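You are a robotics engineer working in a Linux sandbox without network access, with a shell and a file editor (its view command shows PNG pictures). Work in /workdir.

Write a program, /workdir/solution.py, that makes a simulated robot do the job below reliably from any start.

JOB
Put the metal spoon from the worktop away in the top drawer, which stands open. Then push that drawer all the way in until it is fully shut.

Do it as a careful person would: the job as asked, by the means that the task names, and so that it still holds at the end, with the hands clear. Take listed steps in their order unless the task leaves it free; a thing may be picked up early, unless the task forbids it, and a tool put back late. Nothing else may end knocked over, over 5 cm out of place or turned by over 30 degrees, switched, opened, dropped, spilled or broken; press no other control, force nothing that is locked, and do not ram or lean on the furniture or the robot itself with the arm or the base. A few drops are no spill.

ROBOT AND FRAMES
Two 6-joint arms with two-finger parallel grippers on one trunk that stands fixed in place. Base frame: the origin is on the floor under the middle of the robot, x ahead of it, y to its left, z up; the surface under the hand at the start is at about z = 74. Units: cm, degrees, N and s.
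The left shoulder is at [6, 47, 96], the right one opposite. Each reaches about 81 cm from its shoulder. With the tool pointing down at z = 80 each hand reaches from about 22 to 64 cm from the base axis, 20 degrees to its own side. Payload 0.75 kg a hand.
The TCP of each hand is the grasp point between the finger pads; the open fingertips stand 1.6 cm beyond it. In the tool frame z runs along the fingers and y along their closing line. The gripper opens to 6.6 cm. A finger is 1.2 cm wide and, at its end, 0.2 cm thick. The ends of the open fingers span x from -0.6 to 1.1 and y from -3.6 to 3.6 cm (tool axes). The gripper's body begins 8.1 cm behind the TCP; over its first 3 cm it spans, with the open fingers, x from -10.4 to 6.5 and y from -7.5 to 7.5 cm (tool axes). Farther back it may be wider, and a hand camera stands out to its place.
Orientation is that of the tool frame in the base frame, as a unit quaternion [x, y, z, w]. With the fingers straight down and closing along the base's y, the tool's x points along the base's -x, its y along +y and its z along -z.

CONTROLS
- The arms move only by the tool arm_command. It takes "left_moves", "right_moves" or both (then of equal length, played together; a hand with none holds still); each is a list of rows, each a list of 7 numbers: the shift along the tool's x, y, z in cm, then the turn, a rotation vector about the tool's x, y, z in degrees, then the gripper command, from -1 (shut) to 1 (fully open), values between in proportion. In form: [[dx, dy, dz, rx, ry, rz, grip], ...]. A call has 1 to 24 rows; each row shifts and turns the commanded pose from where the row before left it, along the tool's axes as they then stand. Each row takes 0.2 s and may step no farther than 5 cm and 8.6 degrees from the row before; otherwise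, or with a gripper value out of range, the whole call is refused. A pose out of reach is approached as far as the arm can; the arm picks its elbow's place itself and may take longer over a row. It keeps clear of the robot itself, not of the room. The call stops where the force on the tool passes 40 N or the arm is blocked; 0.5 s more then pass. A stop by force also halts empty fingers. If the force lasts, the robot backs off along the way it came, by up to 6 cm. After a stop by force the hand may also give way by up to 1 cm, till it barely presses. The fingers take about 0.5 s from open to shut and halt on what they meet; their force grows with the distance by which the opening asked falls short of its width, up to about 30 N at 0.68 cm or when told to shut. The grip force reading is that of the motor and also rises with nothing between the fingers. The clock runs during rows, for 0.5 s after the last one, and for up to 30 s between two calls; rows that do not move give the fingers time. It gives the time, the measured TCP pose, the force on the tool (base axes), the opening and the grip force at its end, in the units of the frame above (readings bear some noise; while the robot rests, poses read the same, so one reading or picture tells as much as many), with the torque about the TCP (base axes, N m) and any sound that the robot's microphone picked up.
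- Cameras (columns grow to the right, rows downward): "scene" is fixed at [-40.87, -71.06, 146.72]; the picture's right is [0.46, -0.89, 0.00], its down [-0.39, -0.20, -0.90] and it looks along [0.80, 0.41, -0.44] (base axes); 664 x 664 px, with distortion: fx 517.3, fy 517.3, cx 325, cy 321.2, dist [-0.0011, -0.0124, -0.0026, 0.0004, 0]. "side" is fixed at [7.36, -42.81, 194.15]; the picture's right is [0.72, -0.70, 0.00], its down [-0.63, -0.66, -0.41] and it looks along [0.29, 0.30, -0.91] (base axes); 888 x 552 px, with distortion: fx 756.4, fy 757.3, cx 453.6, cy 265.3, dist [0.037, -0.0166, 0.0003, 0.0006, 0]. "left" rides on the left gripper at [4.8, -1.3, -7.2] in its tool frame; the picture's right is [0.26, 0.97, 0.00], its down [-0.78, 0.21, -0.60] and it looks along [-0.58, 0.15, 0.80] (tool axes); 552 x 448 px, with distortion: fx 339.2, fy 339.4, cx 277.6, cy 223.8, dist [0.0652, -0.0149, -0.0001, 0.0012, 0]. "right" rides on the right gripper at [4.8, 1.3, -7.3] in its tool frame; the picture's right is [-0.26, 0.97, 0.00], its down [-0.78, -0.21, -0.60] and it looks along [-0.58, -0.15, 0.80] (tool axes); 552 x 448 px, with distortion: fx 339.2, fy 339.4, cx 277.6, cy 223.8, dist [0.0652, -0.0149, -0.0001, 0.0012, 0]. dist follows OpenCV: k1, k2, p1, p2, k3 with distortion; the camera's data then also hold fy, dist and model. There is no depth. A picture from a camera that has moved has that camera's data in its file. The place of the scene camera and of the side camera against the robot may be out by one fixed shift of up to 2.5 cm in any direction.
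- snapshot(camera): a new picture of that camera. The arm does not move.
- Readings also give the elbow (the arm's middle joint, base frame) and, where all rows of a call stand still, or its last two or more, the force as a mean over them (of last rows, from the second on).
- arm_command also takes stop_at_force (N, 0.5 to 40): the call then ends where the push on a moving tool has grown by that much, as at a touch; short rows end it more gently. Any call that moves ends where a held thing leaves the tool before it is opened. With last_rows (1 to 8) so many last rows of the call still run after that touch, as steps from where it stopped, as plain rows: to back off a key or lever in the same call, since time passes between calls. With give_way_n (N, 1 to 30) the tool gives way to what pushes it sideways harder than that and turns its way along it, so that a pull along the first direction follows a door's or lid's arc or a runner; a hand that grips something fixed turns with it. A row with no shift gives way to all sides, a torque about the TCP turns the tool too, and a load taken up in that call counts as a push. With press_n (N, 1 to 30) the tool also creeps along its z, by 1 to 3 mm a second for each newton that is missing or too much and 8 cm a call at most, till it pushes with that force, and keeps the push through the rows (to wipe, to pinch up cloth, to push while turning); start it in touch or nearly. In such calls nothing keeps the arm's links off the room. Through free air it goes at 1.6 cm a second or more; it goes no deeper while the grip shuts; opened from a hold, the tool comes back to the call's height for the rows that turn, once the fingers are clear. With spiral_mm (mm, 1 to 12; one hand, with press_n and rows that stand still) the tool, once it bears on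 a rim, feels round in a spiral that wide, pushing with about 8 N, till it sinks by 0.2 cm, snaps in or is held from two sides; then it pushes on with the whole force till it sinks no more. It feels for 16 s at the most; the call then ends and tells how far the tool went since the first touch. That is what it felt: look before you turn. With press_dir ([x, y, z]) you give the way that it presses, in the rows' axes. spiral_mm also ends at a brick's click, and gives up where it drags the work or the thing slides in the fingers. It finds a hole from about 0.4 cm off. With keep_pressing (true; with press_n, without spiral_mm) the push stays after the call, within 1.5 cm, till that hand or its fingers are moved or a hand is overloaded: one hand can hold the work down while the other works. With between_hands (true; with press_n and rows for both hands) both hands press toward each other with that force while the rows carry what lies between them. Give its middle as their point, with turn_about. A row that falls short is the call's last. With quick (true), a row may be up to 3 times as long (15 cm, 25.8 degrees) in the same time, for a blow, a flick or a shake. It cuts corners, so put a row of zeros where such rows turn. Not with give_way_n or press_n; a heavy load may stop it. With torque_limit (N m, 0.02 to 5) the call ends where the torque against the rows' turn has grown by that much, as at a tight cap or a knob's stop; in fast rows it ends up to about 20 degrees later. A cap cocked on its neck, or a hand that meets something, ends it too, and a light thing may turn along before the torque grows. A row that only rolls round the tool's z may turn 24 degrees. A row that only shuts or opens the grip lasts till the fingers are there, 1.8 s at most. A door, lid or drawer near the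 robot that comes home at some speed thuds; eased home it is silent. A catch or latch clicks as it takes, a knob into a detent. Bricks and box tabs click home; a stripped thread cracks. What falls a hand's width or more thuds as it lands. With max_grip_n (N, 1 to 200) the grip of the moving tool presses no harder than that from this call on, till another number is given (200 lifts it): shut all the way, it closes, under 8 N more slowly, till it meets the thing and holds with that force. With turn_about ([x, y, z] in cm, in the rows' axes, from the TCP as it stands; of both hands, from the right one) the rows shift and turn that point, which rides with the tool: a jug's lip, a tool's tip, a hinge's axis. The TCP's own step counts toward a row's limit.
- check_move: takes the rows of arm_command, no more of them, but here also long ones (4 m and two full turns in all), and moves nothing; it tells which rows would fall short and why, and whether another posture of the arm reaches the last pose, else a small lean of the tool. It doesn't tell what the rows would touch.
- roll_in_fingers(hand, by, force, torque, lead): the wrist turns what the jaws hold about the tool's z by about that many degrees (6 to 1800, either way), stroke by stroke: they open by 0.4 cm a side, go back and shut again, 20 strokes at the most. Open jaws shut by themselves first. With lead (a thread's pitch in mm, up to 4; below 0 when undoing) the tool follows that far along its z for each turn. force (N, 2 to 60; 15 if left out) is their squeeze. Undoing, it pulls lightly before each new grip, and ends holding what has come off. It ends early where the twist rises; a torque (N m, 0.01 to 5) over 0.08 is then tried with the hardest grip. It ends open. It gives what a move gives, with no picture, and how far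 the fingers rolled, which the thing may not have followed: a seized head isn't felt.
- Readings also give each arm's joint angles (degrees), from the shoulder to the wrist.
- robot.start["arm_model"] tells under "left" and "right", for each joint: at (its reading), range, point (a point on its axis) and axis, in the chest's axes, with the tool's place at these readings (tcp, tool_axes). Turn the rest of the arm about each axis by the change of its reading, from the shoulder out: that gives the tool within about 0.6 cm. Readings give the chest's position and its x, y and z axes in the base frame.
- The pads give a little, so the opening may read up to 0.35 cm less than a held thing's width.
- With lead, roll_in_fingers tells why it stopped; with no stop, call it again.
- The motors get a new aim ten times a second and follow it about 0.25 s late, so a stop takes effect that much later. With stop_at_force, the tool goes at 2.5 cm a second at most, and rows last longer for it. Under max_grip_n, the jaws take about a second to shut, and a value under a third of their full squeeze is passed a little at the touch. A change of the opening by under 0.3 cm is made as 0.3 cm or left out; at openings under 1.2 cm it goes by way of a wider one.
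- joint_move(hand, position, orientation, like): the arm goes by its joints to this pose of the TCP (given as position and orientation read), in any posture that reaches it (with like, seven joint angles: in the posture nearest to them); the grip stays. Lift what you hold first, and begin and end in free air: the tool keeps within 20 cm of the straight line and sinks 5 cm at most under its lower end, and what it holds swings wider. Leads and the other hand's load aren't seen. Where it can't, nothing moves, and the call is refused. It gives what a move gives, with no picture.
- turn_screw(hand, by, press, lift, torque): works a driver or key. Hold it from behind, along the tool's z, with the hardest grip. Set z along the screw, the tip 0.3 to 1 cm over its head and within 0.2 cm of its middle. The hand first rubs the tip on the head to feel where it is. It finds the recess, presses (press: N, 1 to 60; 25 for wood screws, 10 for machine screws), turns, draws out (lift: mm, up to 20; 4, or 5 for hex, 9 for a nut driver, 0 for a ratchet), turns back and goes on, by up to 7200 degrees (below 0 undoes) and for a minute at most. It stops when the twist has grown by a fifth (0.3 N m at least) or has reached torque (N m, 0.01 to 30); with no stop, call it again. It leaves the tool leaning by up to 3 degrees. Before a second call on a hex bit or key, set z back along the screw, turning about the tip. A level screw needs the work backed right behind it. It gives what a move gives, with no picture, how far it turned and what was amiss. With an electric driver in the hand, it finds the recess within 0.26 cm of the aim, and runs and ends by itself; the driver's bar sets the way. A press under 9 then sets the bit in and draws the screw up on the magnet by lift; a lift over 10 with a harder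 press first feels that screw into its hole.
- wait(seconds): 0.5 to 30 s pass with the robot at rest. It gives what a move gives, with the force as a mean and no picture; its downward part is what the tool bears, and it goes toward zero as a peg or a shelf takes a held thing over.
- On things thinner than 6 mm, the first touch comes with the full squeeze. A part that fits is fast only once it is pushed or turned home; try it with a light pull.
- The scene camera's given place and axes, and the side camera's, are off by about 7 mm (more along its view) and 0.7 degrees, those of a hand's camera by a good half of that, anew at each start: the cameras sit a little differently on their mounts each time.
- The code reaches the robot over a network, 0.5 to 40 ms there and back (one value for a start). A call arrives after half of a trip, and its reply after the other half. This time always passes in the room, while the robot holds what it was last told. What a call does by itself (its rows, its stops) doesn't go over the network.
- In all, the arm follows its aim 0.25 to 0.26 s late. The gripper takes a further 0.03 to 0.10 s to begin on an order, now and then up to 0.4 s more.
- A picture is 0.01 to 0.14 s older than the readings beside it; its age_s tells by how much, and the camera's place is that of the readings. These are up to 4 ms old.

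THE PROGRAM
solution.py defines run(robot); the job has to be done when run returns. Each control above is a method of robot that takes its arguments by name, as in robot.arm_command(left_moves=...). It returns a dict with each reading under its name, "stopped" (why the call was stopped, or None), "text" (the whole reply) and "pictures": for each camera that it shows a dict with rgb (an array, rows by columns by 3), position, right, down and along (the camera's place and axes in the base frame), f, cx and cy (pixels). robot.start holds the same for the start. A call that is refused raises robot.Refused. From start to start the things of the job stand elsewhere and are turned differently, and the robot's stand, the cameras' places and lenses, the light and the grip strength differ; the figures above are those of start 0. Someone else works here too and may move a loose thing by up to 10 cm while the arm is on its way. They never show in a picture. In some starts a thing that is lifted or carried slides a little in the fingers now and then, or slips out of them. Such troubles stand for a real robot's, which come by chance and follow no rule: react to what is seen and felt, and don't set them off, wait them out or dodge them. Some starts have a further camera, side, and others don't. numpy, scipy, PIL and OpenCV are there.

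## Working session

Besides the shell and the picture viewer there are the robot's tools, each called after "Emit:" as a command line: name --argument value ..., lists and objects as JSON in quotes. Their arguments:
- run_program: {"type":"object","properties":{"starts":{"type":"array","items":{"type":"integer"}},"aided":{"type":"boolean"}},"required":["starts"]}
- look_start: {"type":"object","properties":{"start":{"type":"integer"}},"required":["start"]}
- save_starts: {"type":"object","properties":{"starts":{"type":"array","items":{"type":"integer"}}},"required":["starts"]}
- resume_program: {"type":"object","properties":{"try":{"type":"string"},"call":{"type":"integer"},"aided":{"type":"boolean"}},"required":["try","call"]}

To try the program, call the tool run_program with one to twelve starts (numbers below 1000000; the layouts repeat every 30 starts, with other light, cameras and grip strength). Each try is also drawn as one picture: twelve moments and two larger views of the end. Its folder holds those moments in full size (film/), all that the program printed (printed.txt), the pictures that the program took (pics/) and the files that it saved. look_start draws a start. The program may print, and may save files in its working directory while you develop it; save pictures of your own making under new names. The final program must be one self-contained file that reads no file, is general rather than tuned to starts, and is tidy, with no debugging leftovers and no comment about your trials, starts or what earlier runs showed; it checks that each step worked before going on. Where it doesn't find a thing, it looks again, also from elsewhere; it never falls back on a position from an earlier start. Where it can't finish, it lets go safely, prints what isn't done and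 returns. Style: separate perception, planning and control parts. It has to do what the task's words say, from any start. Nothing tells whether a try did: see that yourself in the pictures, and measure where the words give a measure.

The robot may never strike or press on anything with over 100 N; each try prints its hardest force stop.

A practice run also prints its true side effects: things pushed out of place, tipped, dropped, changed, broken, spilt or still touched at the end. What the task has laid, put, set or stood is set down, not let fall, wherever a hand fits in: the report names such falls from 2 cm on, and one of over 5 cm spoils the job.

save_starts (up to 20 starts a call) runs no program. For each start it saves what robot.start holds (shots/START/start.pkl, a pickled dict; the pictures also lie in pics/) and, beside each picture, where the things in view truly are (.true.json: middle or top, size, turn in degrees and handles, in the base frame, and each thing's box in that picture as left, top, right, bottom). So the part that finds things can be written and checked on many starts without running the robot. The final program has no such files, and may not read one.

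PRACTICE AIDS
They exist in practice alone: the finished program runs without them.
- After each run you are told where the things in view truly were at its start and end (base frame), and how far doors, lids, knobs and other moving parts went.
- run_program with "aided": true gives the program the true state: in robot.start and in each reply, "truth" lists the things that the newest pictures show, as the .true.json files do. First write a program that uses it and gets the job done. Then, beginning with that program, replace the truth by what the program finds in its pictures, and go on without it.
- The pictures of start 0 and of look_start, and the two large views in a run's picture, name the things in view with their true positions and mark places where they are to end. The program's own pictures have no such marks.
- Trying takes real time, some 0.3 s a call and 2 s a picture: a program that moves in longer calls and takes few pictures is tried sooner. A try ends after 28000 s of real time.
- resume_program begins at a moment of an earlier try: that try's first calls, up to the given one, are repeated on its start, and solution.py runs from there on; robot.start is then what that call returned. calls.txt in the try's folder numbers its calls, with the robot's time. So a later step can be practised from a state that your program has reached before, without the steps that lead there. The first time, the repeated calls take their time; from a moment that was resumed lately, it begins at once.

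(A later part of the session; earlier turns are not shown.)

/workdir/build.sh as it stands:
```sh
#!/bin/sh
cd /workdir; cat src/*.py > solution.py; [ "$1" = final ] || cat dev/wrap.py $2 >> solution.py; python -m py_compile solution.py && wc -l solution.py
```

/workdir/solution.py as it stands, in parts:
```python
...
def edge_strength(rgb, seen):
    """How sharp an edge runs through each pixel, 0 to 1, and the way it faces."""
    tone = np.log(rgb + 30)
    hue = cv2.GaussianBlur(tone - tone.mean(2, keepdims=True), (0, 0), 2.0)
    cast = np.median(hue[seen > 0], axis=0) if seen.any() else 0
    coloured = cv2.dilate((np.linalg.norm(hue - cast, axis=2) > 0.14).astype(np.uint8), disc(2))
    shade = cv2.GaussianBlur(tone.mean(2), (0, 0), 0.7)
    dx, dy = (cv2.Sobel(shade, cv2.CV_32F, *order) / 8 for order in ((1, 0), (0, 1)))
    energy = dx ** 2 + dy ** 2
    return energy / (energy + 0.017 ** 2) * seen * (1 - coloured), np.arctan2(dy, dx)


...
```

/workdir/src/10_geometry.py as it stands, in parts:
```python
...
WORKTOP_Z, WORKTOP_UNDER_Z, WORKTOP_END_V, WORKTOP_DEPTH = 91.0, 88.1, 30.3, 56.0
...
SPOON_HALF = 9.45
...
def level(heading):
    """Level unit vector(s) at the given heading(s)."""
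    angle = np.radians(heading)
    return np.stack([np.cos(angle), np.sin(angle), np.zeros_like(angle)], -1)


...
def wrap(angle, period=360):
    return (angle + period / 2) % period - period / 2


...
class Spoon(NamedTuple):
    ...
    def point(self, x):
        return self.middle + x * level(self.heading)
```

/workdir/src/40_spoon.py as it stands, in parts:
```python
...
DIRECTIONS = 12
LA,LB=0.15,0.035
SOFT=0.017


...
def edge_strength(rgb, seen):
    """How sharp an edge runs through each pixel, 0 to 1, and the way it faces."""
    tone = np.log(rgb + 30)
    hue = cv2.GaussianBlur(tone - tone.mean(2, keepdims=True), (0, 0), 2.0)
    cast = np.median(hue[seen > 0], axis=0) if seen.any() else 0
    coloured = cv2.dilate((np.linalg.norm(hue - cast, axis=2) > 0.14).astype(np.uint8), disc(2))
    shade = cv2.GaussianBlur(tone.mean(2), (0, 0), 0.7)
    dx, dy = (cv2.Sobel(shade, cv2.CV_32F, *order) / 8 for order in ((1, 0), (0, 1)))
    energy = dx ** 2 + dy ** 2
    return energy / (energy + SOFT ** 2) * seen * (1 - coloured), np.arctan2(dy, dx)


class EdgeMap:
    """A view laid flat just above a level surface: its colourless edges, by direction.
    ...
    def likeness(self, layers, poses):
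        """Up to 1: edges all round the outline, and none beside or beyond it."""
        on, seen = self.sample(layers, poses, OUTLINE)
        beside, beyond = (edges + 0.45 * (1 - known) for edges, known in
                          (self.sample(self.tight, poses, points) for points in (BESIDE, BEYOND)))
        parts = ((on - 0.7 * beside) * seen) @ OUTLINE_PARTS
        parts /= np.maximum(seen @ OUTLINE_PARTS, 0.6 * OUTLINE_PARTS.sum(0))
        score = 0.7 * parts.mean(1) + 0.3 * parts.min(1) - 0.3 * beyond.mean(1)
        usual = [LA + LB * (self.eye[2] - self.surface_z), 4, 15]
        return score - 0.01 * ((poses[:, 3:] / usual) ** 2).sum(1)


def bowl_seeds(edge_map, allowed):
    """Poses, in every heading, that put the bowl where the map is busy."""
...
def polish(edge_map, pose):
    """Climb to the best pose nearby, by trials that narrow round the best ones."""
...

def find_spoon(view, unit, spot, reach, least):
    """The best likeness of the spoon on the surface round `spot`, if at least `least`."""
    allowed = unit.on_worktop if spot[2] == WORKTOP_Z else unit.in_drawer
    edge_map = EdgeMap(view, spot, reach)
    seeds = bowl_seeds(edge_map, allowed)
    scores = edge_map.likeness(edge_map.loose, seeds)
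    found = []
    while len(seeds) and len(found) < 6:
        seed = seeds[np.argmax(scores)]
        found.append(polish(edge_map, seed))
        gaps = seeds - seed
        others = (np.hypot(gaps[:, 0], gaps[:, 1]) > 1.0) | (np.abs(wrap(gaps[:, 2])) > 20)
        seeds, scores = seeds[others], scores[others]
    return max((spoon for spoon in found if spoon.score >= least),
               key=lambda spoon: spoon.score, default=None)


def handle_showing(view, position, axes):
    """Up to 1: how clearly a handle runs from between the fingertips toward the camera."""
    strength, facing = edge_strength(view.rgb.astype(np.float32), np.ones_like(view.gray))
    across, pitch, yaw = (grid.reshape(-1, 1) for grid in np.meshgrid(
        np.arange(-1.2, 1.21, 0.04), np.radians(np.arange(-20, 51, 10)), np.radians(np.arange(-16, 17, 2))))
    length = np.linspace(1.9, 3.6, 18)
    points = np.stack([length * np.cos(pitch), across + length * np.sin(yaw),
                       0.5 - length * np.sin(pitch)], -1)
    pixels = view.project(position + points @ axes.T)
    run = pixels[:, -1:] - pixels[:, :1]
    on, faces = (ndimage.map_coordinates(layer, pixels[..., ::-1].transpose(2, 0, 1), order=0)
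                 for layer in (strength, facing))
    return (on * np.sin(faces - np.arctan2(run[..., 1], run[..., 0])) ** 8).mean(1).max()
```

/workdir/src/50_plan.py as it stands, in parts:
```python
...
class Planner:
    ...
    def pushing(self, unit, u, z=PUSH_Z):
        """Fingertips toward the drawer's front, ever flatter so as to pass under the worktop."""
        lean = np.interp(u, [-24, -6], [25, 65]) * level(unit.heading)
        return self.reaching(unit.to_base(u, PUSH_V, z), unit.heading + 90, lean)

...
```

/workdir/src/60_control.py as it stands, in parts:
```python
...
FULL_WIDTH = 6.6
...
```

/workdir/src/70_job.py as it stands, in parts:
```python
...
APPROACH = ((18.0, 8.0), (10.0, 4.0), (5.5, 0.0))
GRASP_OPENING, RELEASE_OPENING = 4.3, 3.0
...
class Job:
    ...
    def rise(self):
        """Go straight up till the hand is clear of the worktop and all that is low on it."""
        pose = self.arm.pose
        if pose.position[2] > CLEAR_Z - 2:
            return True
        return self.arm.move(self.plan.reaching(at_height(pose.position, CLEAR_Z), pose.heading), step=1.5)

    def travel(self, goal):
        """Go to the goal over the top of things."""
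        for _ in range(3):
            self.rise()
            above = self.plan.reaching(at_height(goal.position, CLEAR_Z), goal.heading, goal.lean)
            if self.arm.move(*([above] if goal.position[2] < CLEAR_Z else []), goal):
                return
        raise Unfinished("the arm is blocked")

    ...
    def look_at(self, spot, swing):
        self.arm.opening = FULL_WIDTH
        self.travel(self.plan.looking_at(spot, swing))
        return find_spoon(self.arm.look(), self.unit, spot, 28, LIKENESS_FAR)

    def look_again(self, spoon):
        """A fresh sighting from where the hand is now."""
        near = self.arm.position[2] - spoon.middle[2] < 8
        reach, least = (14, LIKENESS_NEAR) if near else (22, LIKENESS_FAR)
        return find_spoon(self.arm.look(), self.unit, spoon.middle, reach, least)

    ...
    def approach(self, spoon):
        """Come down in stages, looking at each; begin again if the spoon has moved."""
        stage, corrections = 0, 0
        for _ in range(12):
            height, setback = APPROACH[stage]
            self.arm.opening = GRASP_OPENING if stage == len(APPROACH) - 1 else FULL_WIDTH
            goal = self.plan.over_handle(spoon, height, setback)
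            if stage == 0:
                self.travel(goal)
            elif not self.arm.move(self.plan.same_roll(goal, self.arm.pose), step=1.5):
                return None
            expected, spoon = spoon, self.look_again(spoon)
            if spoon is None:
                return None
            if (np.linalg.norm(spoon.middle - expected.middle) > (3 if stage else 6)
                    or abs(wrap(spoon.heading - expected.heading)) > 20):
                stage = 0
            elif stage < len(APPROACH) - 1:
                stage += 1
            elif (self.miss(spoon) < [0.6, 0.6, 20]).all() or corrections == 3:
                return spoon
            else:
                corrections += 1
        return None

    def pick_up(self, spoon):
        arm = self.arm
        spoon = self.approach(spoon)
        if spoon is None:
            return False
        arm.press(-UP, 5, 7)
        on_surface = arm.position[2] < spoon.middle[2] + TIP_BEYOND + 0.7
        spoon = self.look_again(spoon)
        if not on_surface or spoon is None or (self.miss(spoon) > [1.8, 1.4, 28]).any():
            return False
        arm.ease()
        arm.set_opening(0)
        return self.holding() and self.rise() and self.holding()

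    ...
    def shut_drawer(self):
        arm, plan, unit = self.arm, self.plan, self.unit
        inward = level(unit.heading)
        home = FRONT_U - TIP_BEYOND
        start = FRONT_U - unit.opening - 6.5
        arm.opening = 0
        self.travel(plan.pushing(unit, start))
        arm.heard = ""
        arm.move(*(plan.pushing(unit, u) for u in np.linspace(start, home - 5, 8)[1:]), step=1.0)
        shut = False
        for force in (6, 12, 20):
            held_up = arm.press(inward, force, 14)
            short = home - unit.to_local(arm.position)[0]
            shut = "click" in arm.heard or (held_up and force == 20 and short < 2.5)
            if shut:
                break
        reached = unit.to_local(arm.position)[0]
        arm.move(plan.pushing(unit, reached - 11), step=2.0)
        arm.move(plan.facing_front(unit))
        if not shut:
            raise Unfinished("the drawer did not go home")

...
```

View /workdir/v/a.png

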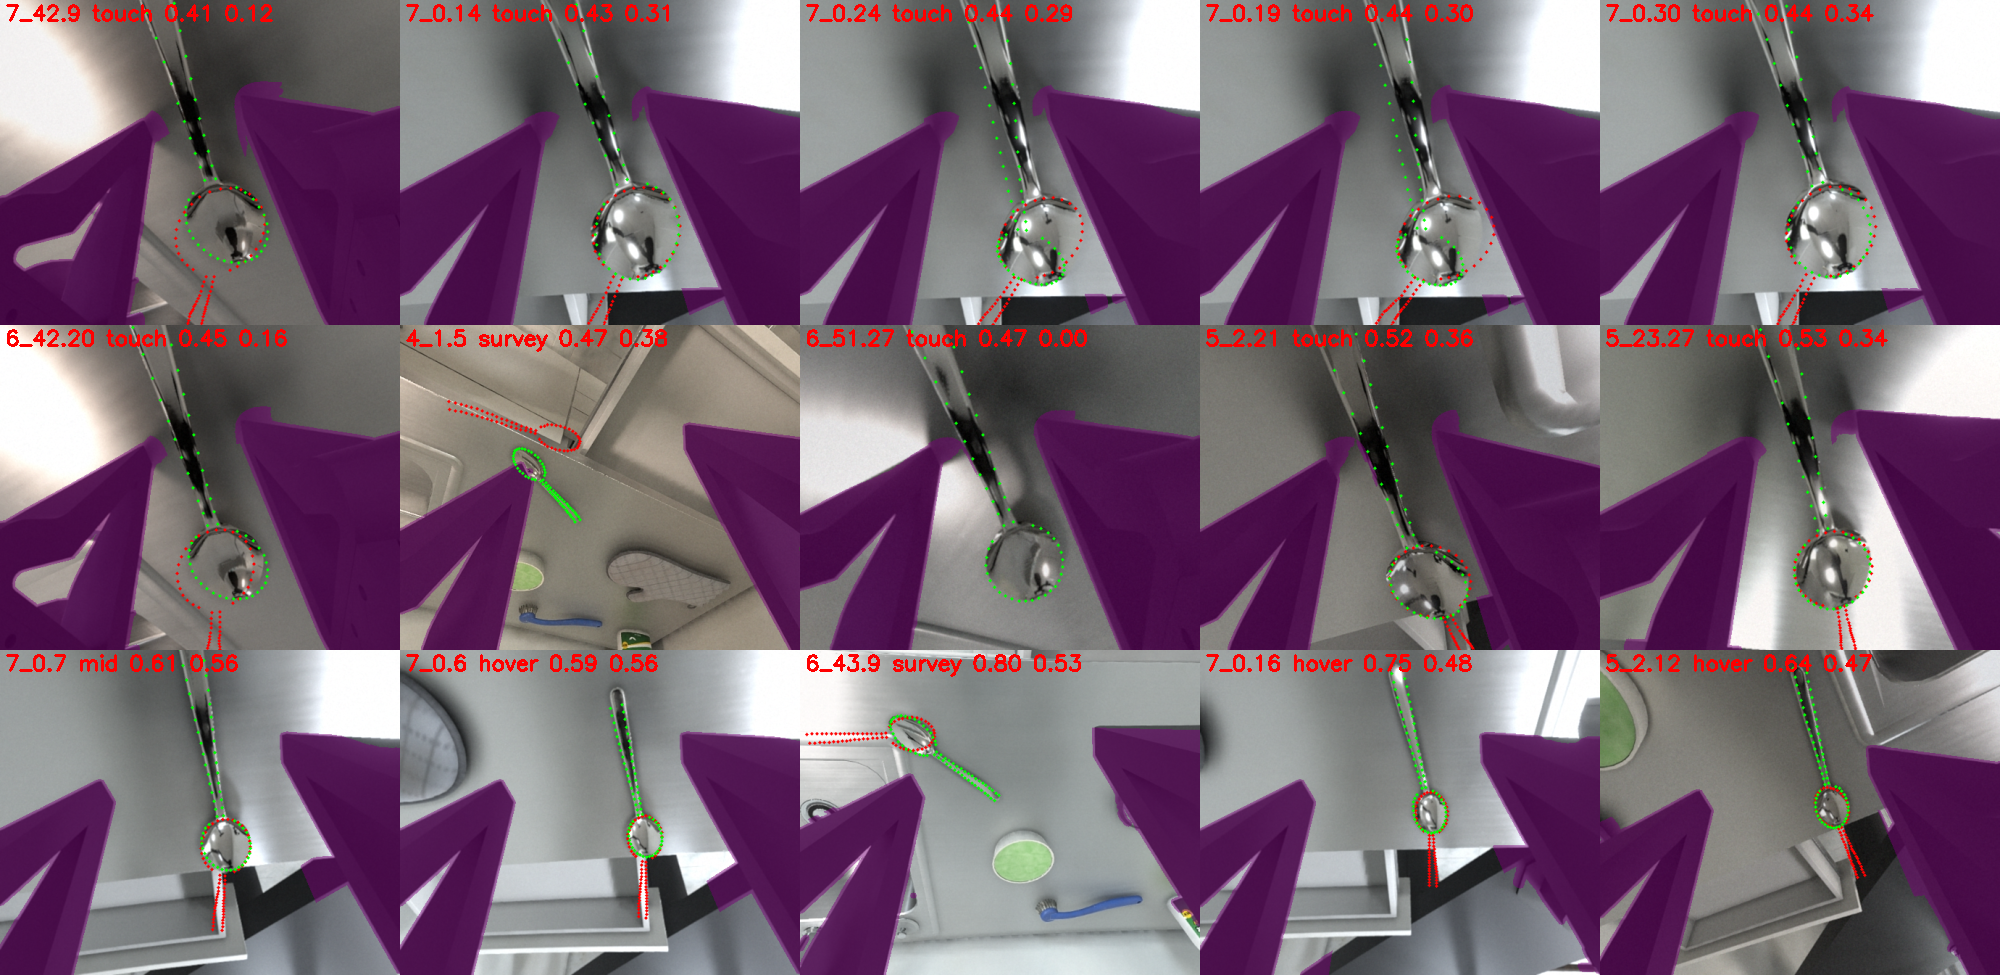

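```bash
cd /workdir; python - <<'EOF'
s=open('src/40_spoon.py').read()
s=s.replace("LA,LB=0.15,0.035\nSOFT=0.017\n","").replace("SOFT ** 2","0.017 ** 2").replace("LA + LB *","0.15 + 0.035 *")
i=s.index('def find_spoon'); j=s.index('def handle_showing')
s=s[:i]+'''def find_spoon(view, unit, spot, reach, least, expected=None):
    """The best likeness of the spoon on the surface round `spot`, if at least `least`.

    Between likenesses that are nearly as good, the one at the expected place wins.
    """
    allowed = unit.on_worktop if spot[2] == WORKTOP_Z else unit.in_drawer
    edge_map = EdgeMap(view, spot, reach)
    seeds = bowl_seeds(edge_map, allowed)
    scores = edge_map.likeness(edge_map.loose, seeds)
    found = []
    while len(seeds) and len(found) < 6:
        seed = seeds[np.argmax(scores)]
        found.append(polish(edge_map, seed))
        gaps = seeds - seed
        others = (np.hypot(gaps[:, 0], gaps[:, 1]) > 1.0) | (np.abs(wrap(gaps[:, 2])) > 20)
        seeds, scores = seeds[others], scores[others]
    if expected:
        found.append(polish(edge_map, np.array([*expected.middle[:2], expected.heading, 0, 0, 0])))

    def merit(spoon):
        return spoon.score - (0.03 * min(spoon.distance(expected), 4) if expected else 0)

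    return max((spoon for spoon in found if spoon.score >= least), key=merit, default=None)


'''+s[j:]
open('src/40_spoon.py','w').write(s)
s=open('src/10_geometry.py').read()
s=s.replace('''        return self.middle + x * level(self.heading)
''','''        return self.middle + x * level(self.heading)

    def distance(self, other):
        """How far the farther end lies from the same end of the other."""
        return max(np.linalg.norm(self.point(x) - other.point(x)) for x in (-SPOON_HALF, SPOON_HALF))
''')
open('src/10_geometry.py','w').write(s)
s=open('src/70_job.py').read()
s=s.replace("spoon.middle, reach, least)","spoon.middle, reach, least, spoon)")
s=s.replace('''    def travel(self, goal):
        """Go to the goal over the top of things."""
        for _ in range(3):
            self.rise()
''','''    def travel(self, goal, opening=FULL_WIDTH):
        """Take the empty hand to the goal, over the top of things."""
        for _ in range(3):
            self.rise()
            self.arm.opening = opening
''')
s=s.replace('''        self.arm.opening = FULL_WIDTH
        self.travel(self.plan.looking_at''','''        self.travel(self.plan.looking_at''')
s=s.replace('''            self.arm.opening = GRASP_OPENING if stage == len(APPROACH) - 1 else FULL_WIDTH
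            goal''','''            if stage == len(APPROACH) - 1:
                self.arm.opening = GRASP_OPENING
            goal''')
s=s.replace('''            if (np.linalg.norm(spoon.middle - expected.middle) > (3 if stage else 6)
                    or abs(wrap(spoon.heading - expected.heading)) > 20):
''','''            if spoon.distance(expected) > (4 if stage else 7):
''')
s=s.replace("[1.8, 1.4, 28]","[2.8, 1.4, 28]")
s=s.replace('''        arm.opening = 0
        self.travel(plan.pushing(unit, start))''','''        self.travel(plan.pushing(unit, start), 0)''')
open('src/70_job.py','w').write(s)
EOF
./build.sh; cd runs; for n in 34 57 23 2; do echo == $n; grep -vE "shut_drawer|locate_unit" 007_start$n/trace.txt | cut -c1-170 | grep -E "find_|handle|set_open|rise|lay_in_drawer.move|STOP|heard"; done
```

```text
944 solution.py
== 34
    [4] find_unit [ 58.47 -16.34   0.  ] -45.0 32.0 support=1951 ratio=0.83
    [5] find_spoon None
    [6] find_spoon [ 43.87 -46.21  91.  ] 10 score=0.72
    [7] find_spoon [ 42.66 -46.35  91.  ] 9 score=0.71
    [8] find_spoon [ 42.57 -46.36  91.  ] 8 score=0.73
    [9] find_spoon [ 43.27 -46.27  91.  ] 9 score=0.70
    [10] find_spoon [ 43.82 -46.09  91.  ] 9 score=0.63
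    [11] find_spoon [ 43.46 -46.16  91.  ] 10 score=0.57
pick_up.set_opening          t=27.4 p=[44.89, -45.86, 92.64] h=9 ln=1 F=[ 4. -1.  4.] w=0.26 q7=-7 dr=32.0 sp=[42.7, -46.4, 91.9],10.0,10 
pick_up.rise.move            t=29.1 p=[44.74, -45.87, 98.93] h=9 ln=2 F=[-2.  0. -9.] w=0.26 q7=-8 dr=32.0 sp=[42.5, -46.4, 98.3],10.0,10 
lay_in_drawer.move           t=33.7 p=[43.56, -12.68, 100.76] h=45 ln=2 F=[-19. -17.  -9.] w=0.26 q7=-2 dr=32.0 sp=[42.1, -14.5, 100.1],46.0,11 
lay_in_drawer.move           t=36.8 p=[43.72, -12.22, 82.65] h=45 ln=1 F=[4. 5. 5.] w=0.26 q7=-2 dr=32.0 sp=[42.2, -13.9, 82.0],46.0,9 
lay_in_drawer.set_down.set_opening t=46.2 p=[43.89, -12.16, 78.28] h=45 ln=1 F=[-1. -1. -0.] w=2.96 q7=-2 dr=32.0 sp=[42.5, -13.9, 77.6],46.0,0 
travel.rise.move             t=49.8 p=[43.92, -12.4, 98.5] h=45 ln=3 F=[-8. -7. -9.] w=6.55 q7=-3 dr=32.0 sp=[42.5, -13.9, 77.6],46.0,0 
    [12] find_spoon [ 42.94 -13.    76.8 ] 46 score=0.52
== 57
    [4] find_unit [ 59.03 -16.75   0.  ] -44.9 33.0 support=1474 ratio=0.84
    [5] find_spoon None
    [6] find_spoon [ 51.24 -45.89  91.  ] -102 score=0.65
    [7] find_spoon [ 52.07 -44.89  91.  ] -101 score=0.62
    [8] find_spoon [ 51.71 -44.35  91.  ] -99 score=0.58
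    [9] find_spoon [ 51.11 -45.02  91.  ] -99 score=0.63
    [10] find_spoon [ 51.02 -45.57  91.  ] -99 score=0.59
    [11] find_spoon [ 50.88 -45.35  91.  ] -99 score=0.58
pick_up.set_opening          t=32.2 p=[51.06, -46.18, 92.6] h=-99 ln=2 F=[-3. -0.  3.] w=0.27 q7=100 dr=32.0 sp=[51.4, -44.3, 91.9],-105.0,14 
pick_up.rise.move            t=34.0 p=[50.9, -46.13, 98.95] h=-99 ln=2 F=[-3. -1. -8.] w=0.36 q7=100 dr=32.0 sp=[51.3, -44.3, 98.9],-104.0,32 
lay_in_drawer.move           t=39.3 p=[51.58, -26.5, 100.35] h=45 ln=1 F=[20.  9.  6.] w=0.36 q7=-20 dr=32.0 sp=[50.2, -27.9, 100.3],44.0,28 
lay_in_drawer.move           t=41.4 p=[43.79, -12.94, 100.59] h=45 ln=2 F=[-18. -17. -10.] w=0.36 q7=-2 dr=32.0 sp=[42.4, -14.4, 100.6],44.0,28 
lay_in_drawer.move           t=44.6 p=[43.73, -12.5, 82.79] h=45 ln=1 F=[4. 3. 5.] w=0.36 q7=-2 dr=32.0 sp=[42.3, -13.9, 82.9],42.0,29 
lay_in_drawer.set_down.set_opening t=65.8 p=[42.43, -13.35, 78.25] h=45 ln=1 F=[8. 9. 7.] w=3.02 q7=-3 dr=31.91 sp=[41.4, -14.6, 77.6],40.0,0 
travel.rise.move             t=69.3 p=[42.38, -13.59, 97.82] h=45 ln=4 F=[-0. -0. -8.] w=6.59 q7=-3 dr=30.97 sp=[42.2, -15.5, 77.7],40.0,17 
    [12] find_spoon [ 43.66 -15.75  76.8 ] 42 score=0.60
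== 23
    [4] find_unit [ 65.73 -16.21   0.  ] -44.8 32.0 support=1969 ratio=0.77
    [5] find_spoon None
    [6] find_spoon [ 52.12 -44.99  91.  ] 165 score=0.67
    [7] find_spoon [ 50.46 -44.16  91.  ] 166 score=0.69
    [8] find_spoon [ 50.75 -44.36  91.  ] 164 score=0.66
    [9] find_spoon None
travel.rise.move             t=17.9 p=[49.5, -44.02, 99.93] h=164 ln=0 F=[ 0. -1. -8.] w=6.59 q7=-160 dr=32.0 sp=[55.0, -49.8, 91.9],174.0,0 
    [10] find_spoon [ 53.32 -48.13  91.  ] 174 score=0.74
    [11] find_spoon [ 55.38 -49.24  91.  ] 176 score=0.65
    [12] find_spoon [ 55.72 -49.47  91.  ] 175 score=0.69
    [13] find_spoon [ 54.99 -49.87  91.  ] 173 score=0.63
    [14] find_spoon [ 54.84 -49.76  91.  ] 173 score=0.63
    [15] find_spoon [ 54.39 -49.87  91.  ] 173 score=0.60
pick_up.set_opening          t=47.9 p=[54.0, -49.71, 92.62] h=167 ln=2 F=[-8.  1.  1.] w=0.4 q7=-170 dr=32.0 sp=[55.0, -49.9, 91.9],170.0,0 
pick_up.rise.move            t=49.6 p=[53.87, -49.81, 99.0] h=167 ln=1 F=[-9. -0. -8.] w=0.38 q7=-170 dr=32.0 sp=[54.8, -50.1, 98.2],168.0,3 
lay_in_drawer.move           t=55.0 p=[57.52, -24.45, 100.06] h=46 ln=12 F=[20.  9.  6.] w=0.38 q7=-21 dr=32.0 sp=[57.2, -24.9, 99.2],47.0,17 
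lay_in_drawer.move           t=56.9 p=[50.92, -12.78, 100.26] h=45 ln=11 F=[-24. -18. -10.] w=0.38 q7=-7 dr=32.0 sp=[50.5, -13.1, 99.3],46.0,17 
lay_in_drawer.move           t=59.9 p=[50.55, -12.24, 82.31] h=45 ln=0 F=[-23. -18.   0.] w=0.38 q7=-7 dr=32.0 sp=[50.0, -12.8, 81.5],47.0,8 
lay_in_drawer.set_down.set_opening t=68.2 p=[51.21, -12.28, 78.51] h=45 ln=1 F=[14.  9.  7.] w=2.94 q7=-8 dr=32.13 sp=[50.3, -12.5, 77.6],47.0,0 
travel.rise.move             t=71.7 p=[51.08, -12.24, 97.55] h=45 ln=10 F=[-1. -2. -8.] w=6.59 q7=-8 dr=32.87 sp=[49.7, -11.8, 77.6],47.0,14 
    [16] find_spoon [ 47.31 -11.71  76.8 ] 46 score=0.68
== 2
    [4] find_unit [ 59.47 -16.31   0.  ] -45.0 32.0 support=1172 ratio=0.84
    [5] find_spoon None
    [6] find_spoon None
    [7] find_spoon [ 40.95 -49.82  91.  ] 124 score=0.66
    [8] find_spoon [ 41.9 -49.4  91. ] 125 score=0.69
    [9] find_spoon [ 41.51 -48.72  91.  ] 126 score=0.56
    [10] find_spoon None
travel.rise.move             t=21.4 p=[40.67, -47.69, 100.03] h=126 ln=0 F=[ 2. -1. -8.] w=6.59 q7=-127 dr=32.0 sp=[48.9, -50.2, 91.9],123.0,17 
    [11] find_spoon [ 49.66 -51.    91.  ] 124 score=0.70
    [12] find_spoon [ 49.64 -50.25  91.  ] 124 score=0.67
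    [13] find_spoon [ 49.7  -50.22  91.  ] 125 score=0.63
    [14] find_spoon [ 49.31 -49.26  91.  ] 126 score=0.54
    [15] find_spoon [ 49.08 -48.71  91.  ] 126 score=0.51
    [16] find_spoon [ 49.02 -48.96  91.  ] 127 score=0.52
pick_up.set_opening          t=48.9 p=[48.58, -48.34, 92.7] h=126 ln=2 F=[-2. -0.  3.] w=0.27 q7=-128 dr=32.0 sp=[49.5, -49.9, 91.9],126.0,19 
pick_up.rise.move            t=50.7 p=[48.56, -48.31, 98.9] h=126 ln=2 F=[ 2.  1. -9.] w=0.27 q7=-128 dr=32.0 sp=[49.4, -49.8, 98.1],127.0,22 
lay_in_drawer.move           t=55.8 p=[44.54, -12.84, 100.73] h=45 ln=2 F=[-17. -16. -10.] w=0.27 q7=-3 dr=32.0 sp=[43.2, -14.2, 100.1],46.0,19 
lay_in_drawer.move           t=59.0 p=[44.74, -12.2, 82.59] h=45 ln=1 F=[2. 2. 5.] w=0.27 q7=-2 dr=32.0 sp=[43.4, -13.4, 81.9],45.0,20 
lay_in_drawer.set_down.set_opening t=68.3 p=[44.84, -12.12, 78.32] h=45 ln=1 F=[-2. -0.  0.] w=2.98 q7=-3 dr=32.0 sp=[43.1, -13.0, 77.6],45.0,14 
travel.rise.move             t=71.8 p=[44.82, -12.06, 98.58] h=45 ln=2 F=[-6. -5. -7.] w=6.57 q7=-3 dr=32.0 sp=[43.1, -13.0, 77.6],45.0,14 
    [17] find_spoon [ 43.62 -13.42  76.8 ] 48 score=0.62
```

Emit:
run_program --starts '[60,61,62,63,64,65,66,67,68,69,70,71]' --aided true

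```text
start 60: the program ran to its end; ended at 91 s after 48 calls; force stops 0; side effects: none; picture: runs/008_start60/film.png
truly, at the start (base frame, cm): spoon middle [49.6, -40.2, 91.9], turned 140.0 degrees; top sink unit drawer inside top [58.4, -15.3, 76.8], turned -135.0 degrees; top sink unit drawer middle [53.7, -10.6, 78.7], slid to 32.0 (shut 0.0, open 47.5); tub of dish soap paste middle [63.5, -55.3, 92.7], turned -135.0 degrees; oven glove middle [78.7, -24.8, 92.4], turned -130.0 degrees
truly, at the end (base frame, cm): spoon middle [65.9, -36.2, 77.7], turned 47.0 degrees; top sink unit drawer middle [76.3, -33.3, 78.7], slid to -0.0 (shut 0.0, open 47.5)
truly, parts that move: top sink unit drawer slides from 0 (shut) to 475 (open) mm: 320 at the start, 0 to 322.5 on the way, -0 at the end; second sink unit drawer slides from 0 (shut) to 475 (open) mm: 0 at the start, 0 to 0 on the way, 0 at the end; third sink unit drawer slides from 0 (shut) to 475 (open) mm: 0 at the start, 0 to 0 on the way, 0 at the end
The spoon lies in the top drawer, and the drawer is shut.

start 61: the program ran to its end; ended at 102 s after 55 calls; force stops 0; side effects: none; picture: runs/008_start61/film.png
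truly, at the start (base frame, cm): spoon middle [48.6, -36.1, 91.9], turned -168.0 degrees; top sink unit drawer inside top [61.9, -11.8, 76.8], turned -135.0 degrees; top sink unit drawer middle [57.2, -7.1, 78.7], slid to 32.0 (shut 0.0, open 47.5); tap spout middle [47.9, -93.5, 118.2], turned to 0.0 degrees (shut 0.0, open 60.0); tap lever middle [49.2, -103.2, 98.2], turned to 0.0 degrees (shut 0.0, open 40.0)
truly, at the end (base frame, cm): spoon middle [69.5, -33.6, 77.7], turned 39.0 degrees; top sink unit drawer middle [79.9, -29.7, 78.7], slid to -0.0 (shut 0.0, open 47.5)
truly, parts that move: top sink unit drawer slides from 0 (shut) to 475 (open) mm: 320 at the start, 0 to 320 on the way, -0 at the end; tap spout turns from 0 (shut) to 60 (open) degrees: 0 at the start, 0 to 0 on the way, 0 at the end; tap lever turns from 0 (shut) to 40 (open) degrees: 0 at the start, 0 to 0 on the way, 0 at the end; second sink unit drawer slides from 0 (shut) to 475 (open) mm: 0 at the start, 0 to 0 on the way, 0 at the end; third sink unit drawer slides from 0 (shut) to 475 (open) mm: 0 at the start, 0 to 0 on the way, 0 at the end
The spoon lies in the top drawer, and the drawer is shut.

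start 62: the program ran to its end; ended at 93 s after 49 calls; force stops 0; side effects: none; picture: runs/008_start62/film.png
truly, at the start (base frame, cm): spoon middle [41.0, -49.2, 91.9], turned 123.0 degrees; top sink unit drawer inside top [58.4, -15.3, 76.8], turned -135.0 degrees; top sink unit drawer middle [53.7, -10.6, 78.7], slid to 32.0 (shut 0.0, open 47.5)
truly, at the end (base frame, cm): spoon middle [64.4, -36.7, 77.7], turned 44.0 degrees; top sink unit drawer middle [76.3, -33.3, 78.7], slid to -0.0 (shut 0.0, open 47.5)
truly, parts that move: top sink unit drawer slides from 0 (shut) to 475 (open) mm: 320 at the start, -0 to 320 on the way, -0 at the end; second sink unit drawer slides from 0 (shut) to 475 (open) mm: 0 at the start, 0 to 0 on the way, 0 at the end; third sink unit drawer slides from 0 (shut) to 475 (open) mm: 0 at the start, 0 to 0 on the way, 0 at the end
The spoon lies in the top drawer, and the drawer is shut.

start 63: the program ran to its end; ended at 112 s after 55 calls; force stops 0; side effects: none; picture: runs/008_start63/film.png
truly, at the start (base frame, cm): spoon middle [52.2, -36.3, 91.9], turned -133.0 degrees; top sink unit drawer inside top [58.4, -15.3, 76.8], turned -135.0 degrees; top sink unit drawer middle [53.7, -10.6, 78.7], slid to 32.0 (shut 0.0, open 47.5); tub of dish soap paste middle [64.6, -49.0, 92.7], turned -135.0 degrees; oven glove middle [78.7, -24.8, 92.4], turned -130.0 degrees
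truly, at the end (base frame, cm): spoon middle [66.3, -35.6, 77.7], turned 53.0 degrees; top sink unit drawer middle [76.3, -33.3, 78.7], slid to -0.0 (shut 0.0, open 47.5)
truly, parts that move: top sink unit drawer slides from 0 (shut) to 475 (open) mm: 320 at the start, -0 to 320 on the way, -0 at the end; second sink unit drawer slides from 0 (shut) to 475 (open) mm: 0 at the start, 0 to 0 on the way, 0 at the end; third sink unit drawer slides from 0 (shut) to 475 (open) mm: 0 at the start, 0 to 0 on the way, 0 at the end
The spoon lies in the top drawer, and the drawer is shut.

start 64: the program ran to its end; ended at 107 s after 65 calls; force stops 0; side effects: none; picture: runs/008_start64/film.png
truly, at the start (base frame, cm): spoon middle [42.7, -46.5, 91.9], turned 10.0 degrees; top sink unit drawer inside top [58.4, -15.3, 76.8], turned -135.0 degrees; top sink unit drawer middle [53.7, -10.6, 78.7], slid to 32.0 (shut 0.0, open 47.5); tub of dish soap paste middle [62.7, -47.2, 92.7], turned -135.0 degrees
truly, at the end (base frame, cm): spoon middle [65.5, -36.5, 77.7], turned 45.0 degrees; top sink unit drawer middle [76.3, -33.3, 78.7], slid to -0.0 (shut 0.0, open 47.5)
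truly, parts that move: top sink unit drawer slides from 0 (shut) to 475 (open) mm: 320 at the start, 0 to 320.1 on the way, -0 at the end; tap spout turns from 0 (shut) to 60 (open) degrees: 0 at the start, 0 to 0 on the way, 0 at the end; second sink unit drawer slides from 0 (shut) to 475 (open) mm: 0 at the start, 0 to 0 on the way, 0 at the end; third sink unit drawer slides from 0 (shut) to 475 (open) mm: 0 at the start, 0 to 0 on the way, 0 at the end
The spoon lies in the top drawer, and the drawer is shut.

start 65: the program ran to its end; ended at 88 s after 48 calls; force stops 0; side effects: none; picture: runs/008_start65/film.png
truly, at the start (base frame, cm): spoon middle [48.7, -48.6, 91.9], turned 6.0 degrees; top sink unit drawer inside top [58.4, -15.3, 76.8], turned -135.0 degrees; top sink unit drawer middle [53.7, -10.6, 78.7], slid to 32.0 (shut 0.0, open 47.5)
truly, at the end (base frame, cm): spoon middle [65.7, -35.3, 77.7], turned 43.0 degrees; top sink unit drawer middle [76.3, -33.3, 78.7], slid to -0.0 (shut 0.0, open 47.5)
truly, parts that move: top sink unit drawer slides from 0 (shut) to 475 (open) mm: 320 at the start, 0 to 320 on the way, -0 at the end; second sink unit drawer slides from 0 (shut) to 475 (open) mm: 0 at the start, 0 to 0 on the way, 0 at the end; third sink unit drawer slides from 0 (shut) to 475 (open) mm: 0 at the start, 0 to 0 on the way, 0 at the end
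The spoon lies in the top drawer, and the drawer is shut.

start 66: the program ran to its end; ended at 93 s after 49 calls; force stops 0; side effects: none; picture: runs/008_start66/film.png
truly, at the start (base frame, cm): spoon middle [49.6, -40.4, 91.9], turned -100.0 degrees; top sink unit drawer inside top [58.4, -15.3, 76.8], turned -135.0 degrees; top sink unit drawer middle [53.7, -10.6, 78.7], slid to 32.0 (shut 0.0, open 47.5)
truly, at the end (base frame, cm): spoon middle [65.5, -36.3, 77.7], turned 46.0 degrees; top sink unit drawer middle [76.3, -33.3, 78.7], slid to -0.0 (shut 0.0, open 47.5)
truly, parts that move: top sink unit drawer slides from 0 (shut) to 475 (open) mm: 320 at the start, -0 to 320 on the way, -0 at the end; second sink unit drawer slides from 0 (shut) to 475 (open) mm: 0 at the start, 0 to 0 on the way, 0 at the end; third sink unit drawer slides from 0 (shut) to 475 (open) mm: 0 at the start, 0 to 0 on the way, 0 at the end
The spoon lies in the top drawer, and the drawer is shut.

start 67: the program ran to its end; ended at 87 s after 47 calls; force stops 0; side effects: none; picture: runs/008_start67/film.png
truly, at the start (base frame, cm): spoon middle [45.7, -46.0, 91.9], turned 140.0 degrees; top sink unit drawer inside top [58.4, -15.3, 76.8], turned -135.0 degrees; top sink unit drawer middle [53.7, -10.6, 78.7], slid to 32.0 (shut 0.0, open 47.5); tub of dish soap paste middle [62.9, -47.4, 92.7], turned -135.0 degrees; oven glove middle [78.7, -24.8, 92.4], turned -130.0 degrees
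truly, at the end (base frame, cm): spoon middle [67.3, -36.1, 77.7], turned 37.0 degrees; top sink unit drawer middle [76.3, -33.3, 78.7], slid to -0.0 (shut 0.0, open 47.5)
truly, parts that move: top sink unit drawer slides from 0 (shut) to 475 (open) mm: 320 at the start, 0 to 320 on the way, -0 at the end; second sink unit drawer slides from 0 (shut) to 475 (open) mm: 0 at the start, 0 to 0 on the way, 0 at the end; third sink unit drawer slides from 0 (shut) to 475 (open) mm: 0 at the start, 0 to 0 on the way, 0 at the end
The spoon lies in the top drawer, and the drawer is shut.

start 68: the program ran to its end; ended at 93 s after 49 calls; force stops 0; side effects: none; picture: runs/008_start68/film.png
truly, at the start (base frame, cm): spoon middle [49.8, -38.6, 91.9], turned 137.0 degrees; top sink unit drawer inside top [58.4, -15.3, 76.8], turned -135.0 degrees; top sink unit drawer middle [53.7, -10.6, 78.7], slid to 32.0 (shut 0.0, open 47.5)
truly, at the end (base frame, cm): spoon middle [66.6, -35.4, 77.7], turned 44.0 degrees; top sink unit drawer middle [76.3, -33.3, 78.7], slid to -0.0 (shut 0.0, open 47.5)
truly, parts that move: top sink unit drawer slides from 0 (shut) to 475 (open) mm: 320 at the start, 0 to 320 on the way, -0 at the end; second sink unit drawer slides from 0 (shut) to 475 (open) mm: 0 at the start, 0 to 0 on the way, 0 at the end; third sink unit drawer slides from 0 (shut) to 475 (open) mm: 0 at the start, 0 to 0 on the way, 0 at the end
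The spoon lies in the top drawer, and the drawer is shut.

start 69: the program ran to its end; ended at 115 s after 65 calls; force stops 0; side effects: none; picture: runs/008_start69/film.png
truly, at the start (base frame, cm): spoon middle [58.1, -33.5, 91.9], turned 96.0 degrees; top sink unit drawer inside top [61.9, -11.8, 76.8], turned -135.0 degrees; top sink unit drawer middle [57.2, -7.1, 78.7], slid to 32.0 (shut 0.0, open 47.5); tap spout middle [47.9, -93.5, 118.2], turned to 0.0 degrees (shut 0.0, open 60.0); tap lever middle [49.2, -103.2, 98.2], turned to 0.0 degrees (shut 0.0, open 40.0); plug middle [66.5, -85.2, 92.6], turned -135.0 degrees
truly, at the end (base frame, cm): spoon middle [69.1, -33.8, 77.7], turned 43.0 degrees; top sink unit drawer middle [79.9, -29.7, 78.7], slid to -0.0 (shut 0.0, open 47.5)
truly, parts that move: top sink unit drawer slides from 0 (shut) to 475 (open) mm: 320 at the start, -0 to 321.8 on the way, -0 at the end; tap spout turns from 0 (shut) to 60 (open) degrees: 0 at the start, 0 to 0 on the way, 0 at the end; tap lever turns from 0 (shut) to 40 (open) degrees: 0 at the start, 0 to 0 on the way, 0 at the end; second sink unit drawer slides from 0 (shut) to 475 (open) mm: 0 at the start, 0 to 0 on the way, 0 at the end; third sink unit drawer slides from 0 (shut) to 475 (open) mm: 0 at the start, 0 to 0 on the way, 0 at the end
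The spoon lies in the top drawer, and the drawer is shut.

start 70: the program ran to its end; ended at 96 s after 52 calls; force stops 0; side effects: none; picture: runs/008_start70/film.png
truly, at the start (base frame, cm): spoon middle [48.9, -46.7, 91.9], turned 61.0 degrees; top sink unit drawer inside top [58.4, -15.3, 76.8], turned -135.0 degrees; top sink unit drawer middle [53.7, -10.6, 78.7], slid to 32.0 (shut 0.0, open 47.5); tub of dish soap paste middle [64.1, -48.5, 92.7], turned -135.0 degrees; oven glove middle [78.7, -24.8, 92.4], turned -130.0 degrees
truly, at the end (base frame, cm): spoon middle [66.8, -35.6, 77.7], turned 42.0 degrees; top sink unit drawer middle [76.3, -33.3, 78.7], slid to -0.0 (shut 0.0, open 47.5)
truly, parts that move: top sink unit drawer slides from 0 (shut) to 475 (open) mm: 320 at the start, -0 to 320 on the way, -0 at the end; second sink unit drawer slides from 0 (shut) to 475 (open) mm: 0 at the start, 0 to 0 on the way, 0 at the end; third sink unit drawer slides from 0 (shut) to 475 (open) mm: 0 at the start, 0 to 0 on the way, 0 at the end
The spoon lies in the top drawer, and the drawer is shut.

start 71: the program ran to its end; ended at 101 s after 55 calls; force stops 0; side effects: none; picture: runs/008_start71/film.png
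truly, at the start (base frame, cm): spoon middle [55.4, -41.6, 91.9], turned 113.0 degrees; top sink unit drawer inside top [58.4, -15.3, 76.8], turned -135.0 degrees; top sink unit drawer middle [53.7, -10.6, 78.7], slid to 32.0 (shut 0.0, open 47.5); tap spout middle [44.4, -97.0, 118.2], turned to 0.0 degrees (shut 0.0, open 60.0)
truly, at the end (base frame, cm): spoon middle [66.6, -35.9, 77.7], turned 40.0 degrees; top sink unit drawer middle [76.3, -33.3, 78.7], slid to -0.0 (shut 0.0, open 47.5)
truly, parts that move: top sink unit drawer slides from 0 (shut) to 475 (open) mm: 320 at the start, 0 to 320 on the way, -0 at the end; tap spout turns from 0 (shut) to 60 (open) degrees: 0 at the start, 0 to 0 on the way, 0 at the end; second sink unit drawer slides from 0 (shut) to 475 (open) mm: 0 at the start, 0 to 0 on the way, 0 at the end; third sink unit drawer slides from 0 (shut) to 475 (open) mm: 0 at the start, 0 to 0 on the way, 0 at the end
The spoon lies in the top drawer, and the drawer is shut.
```

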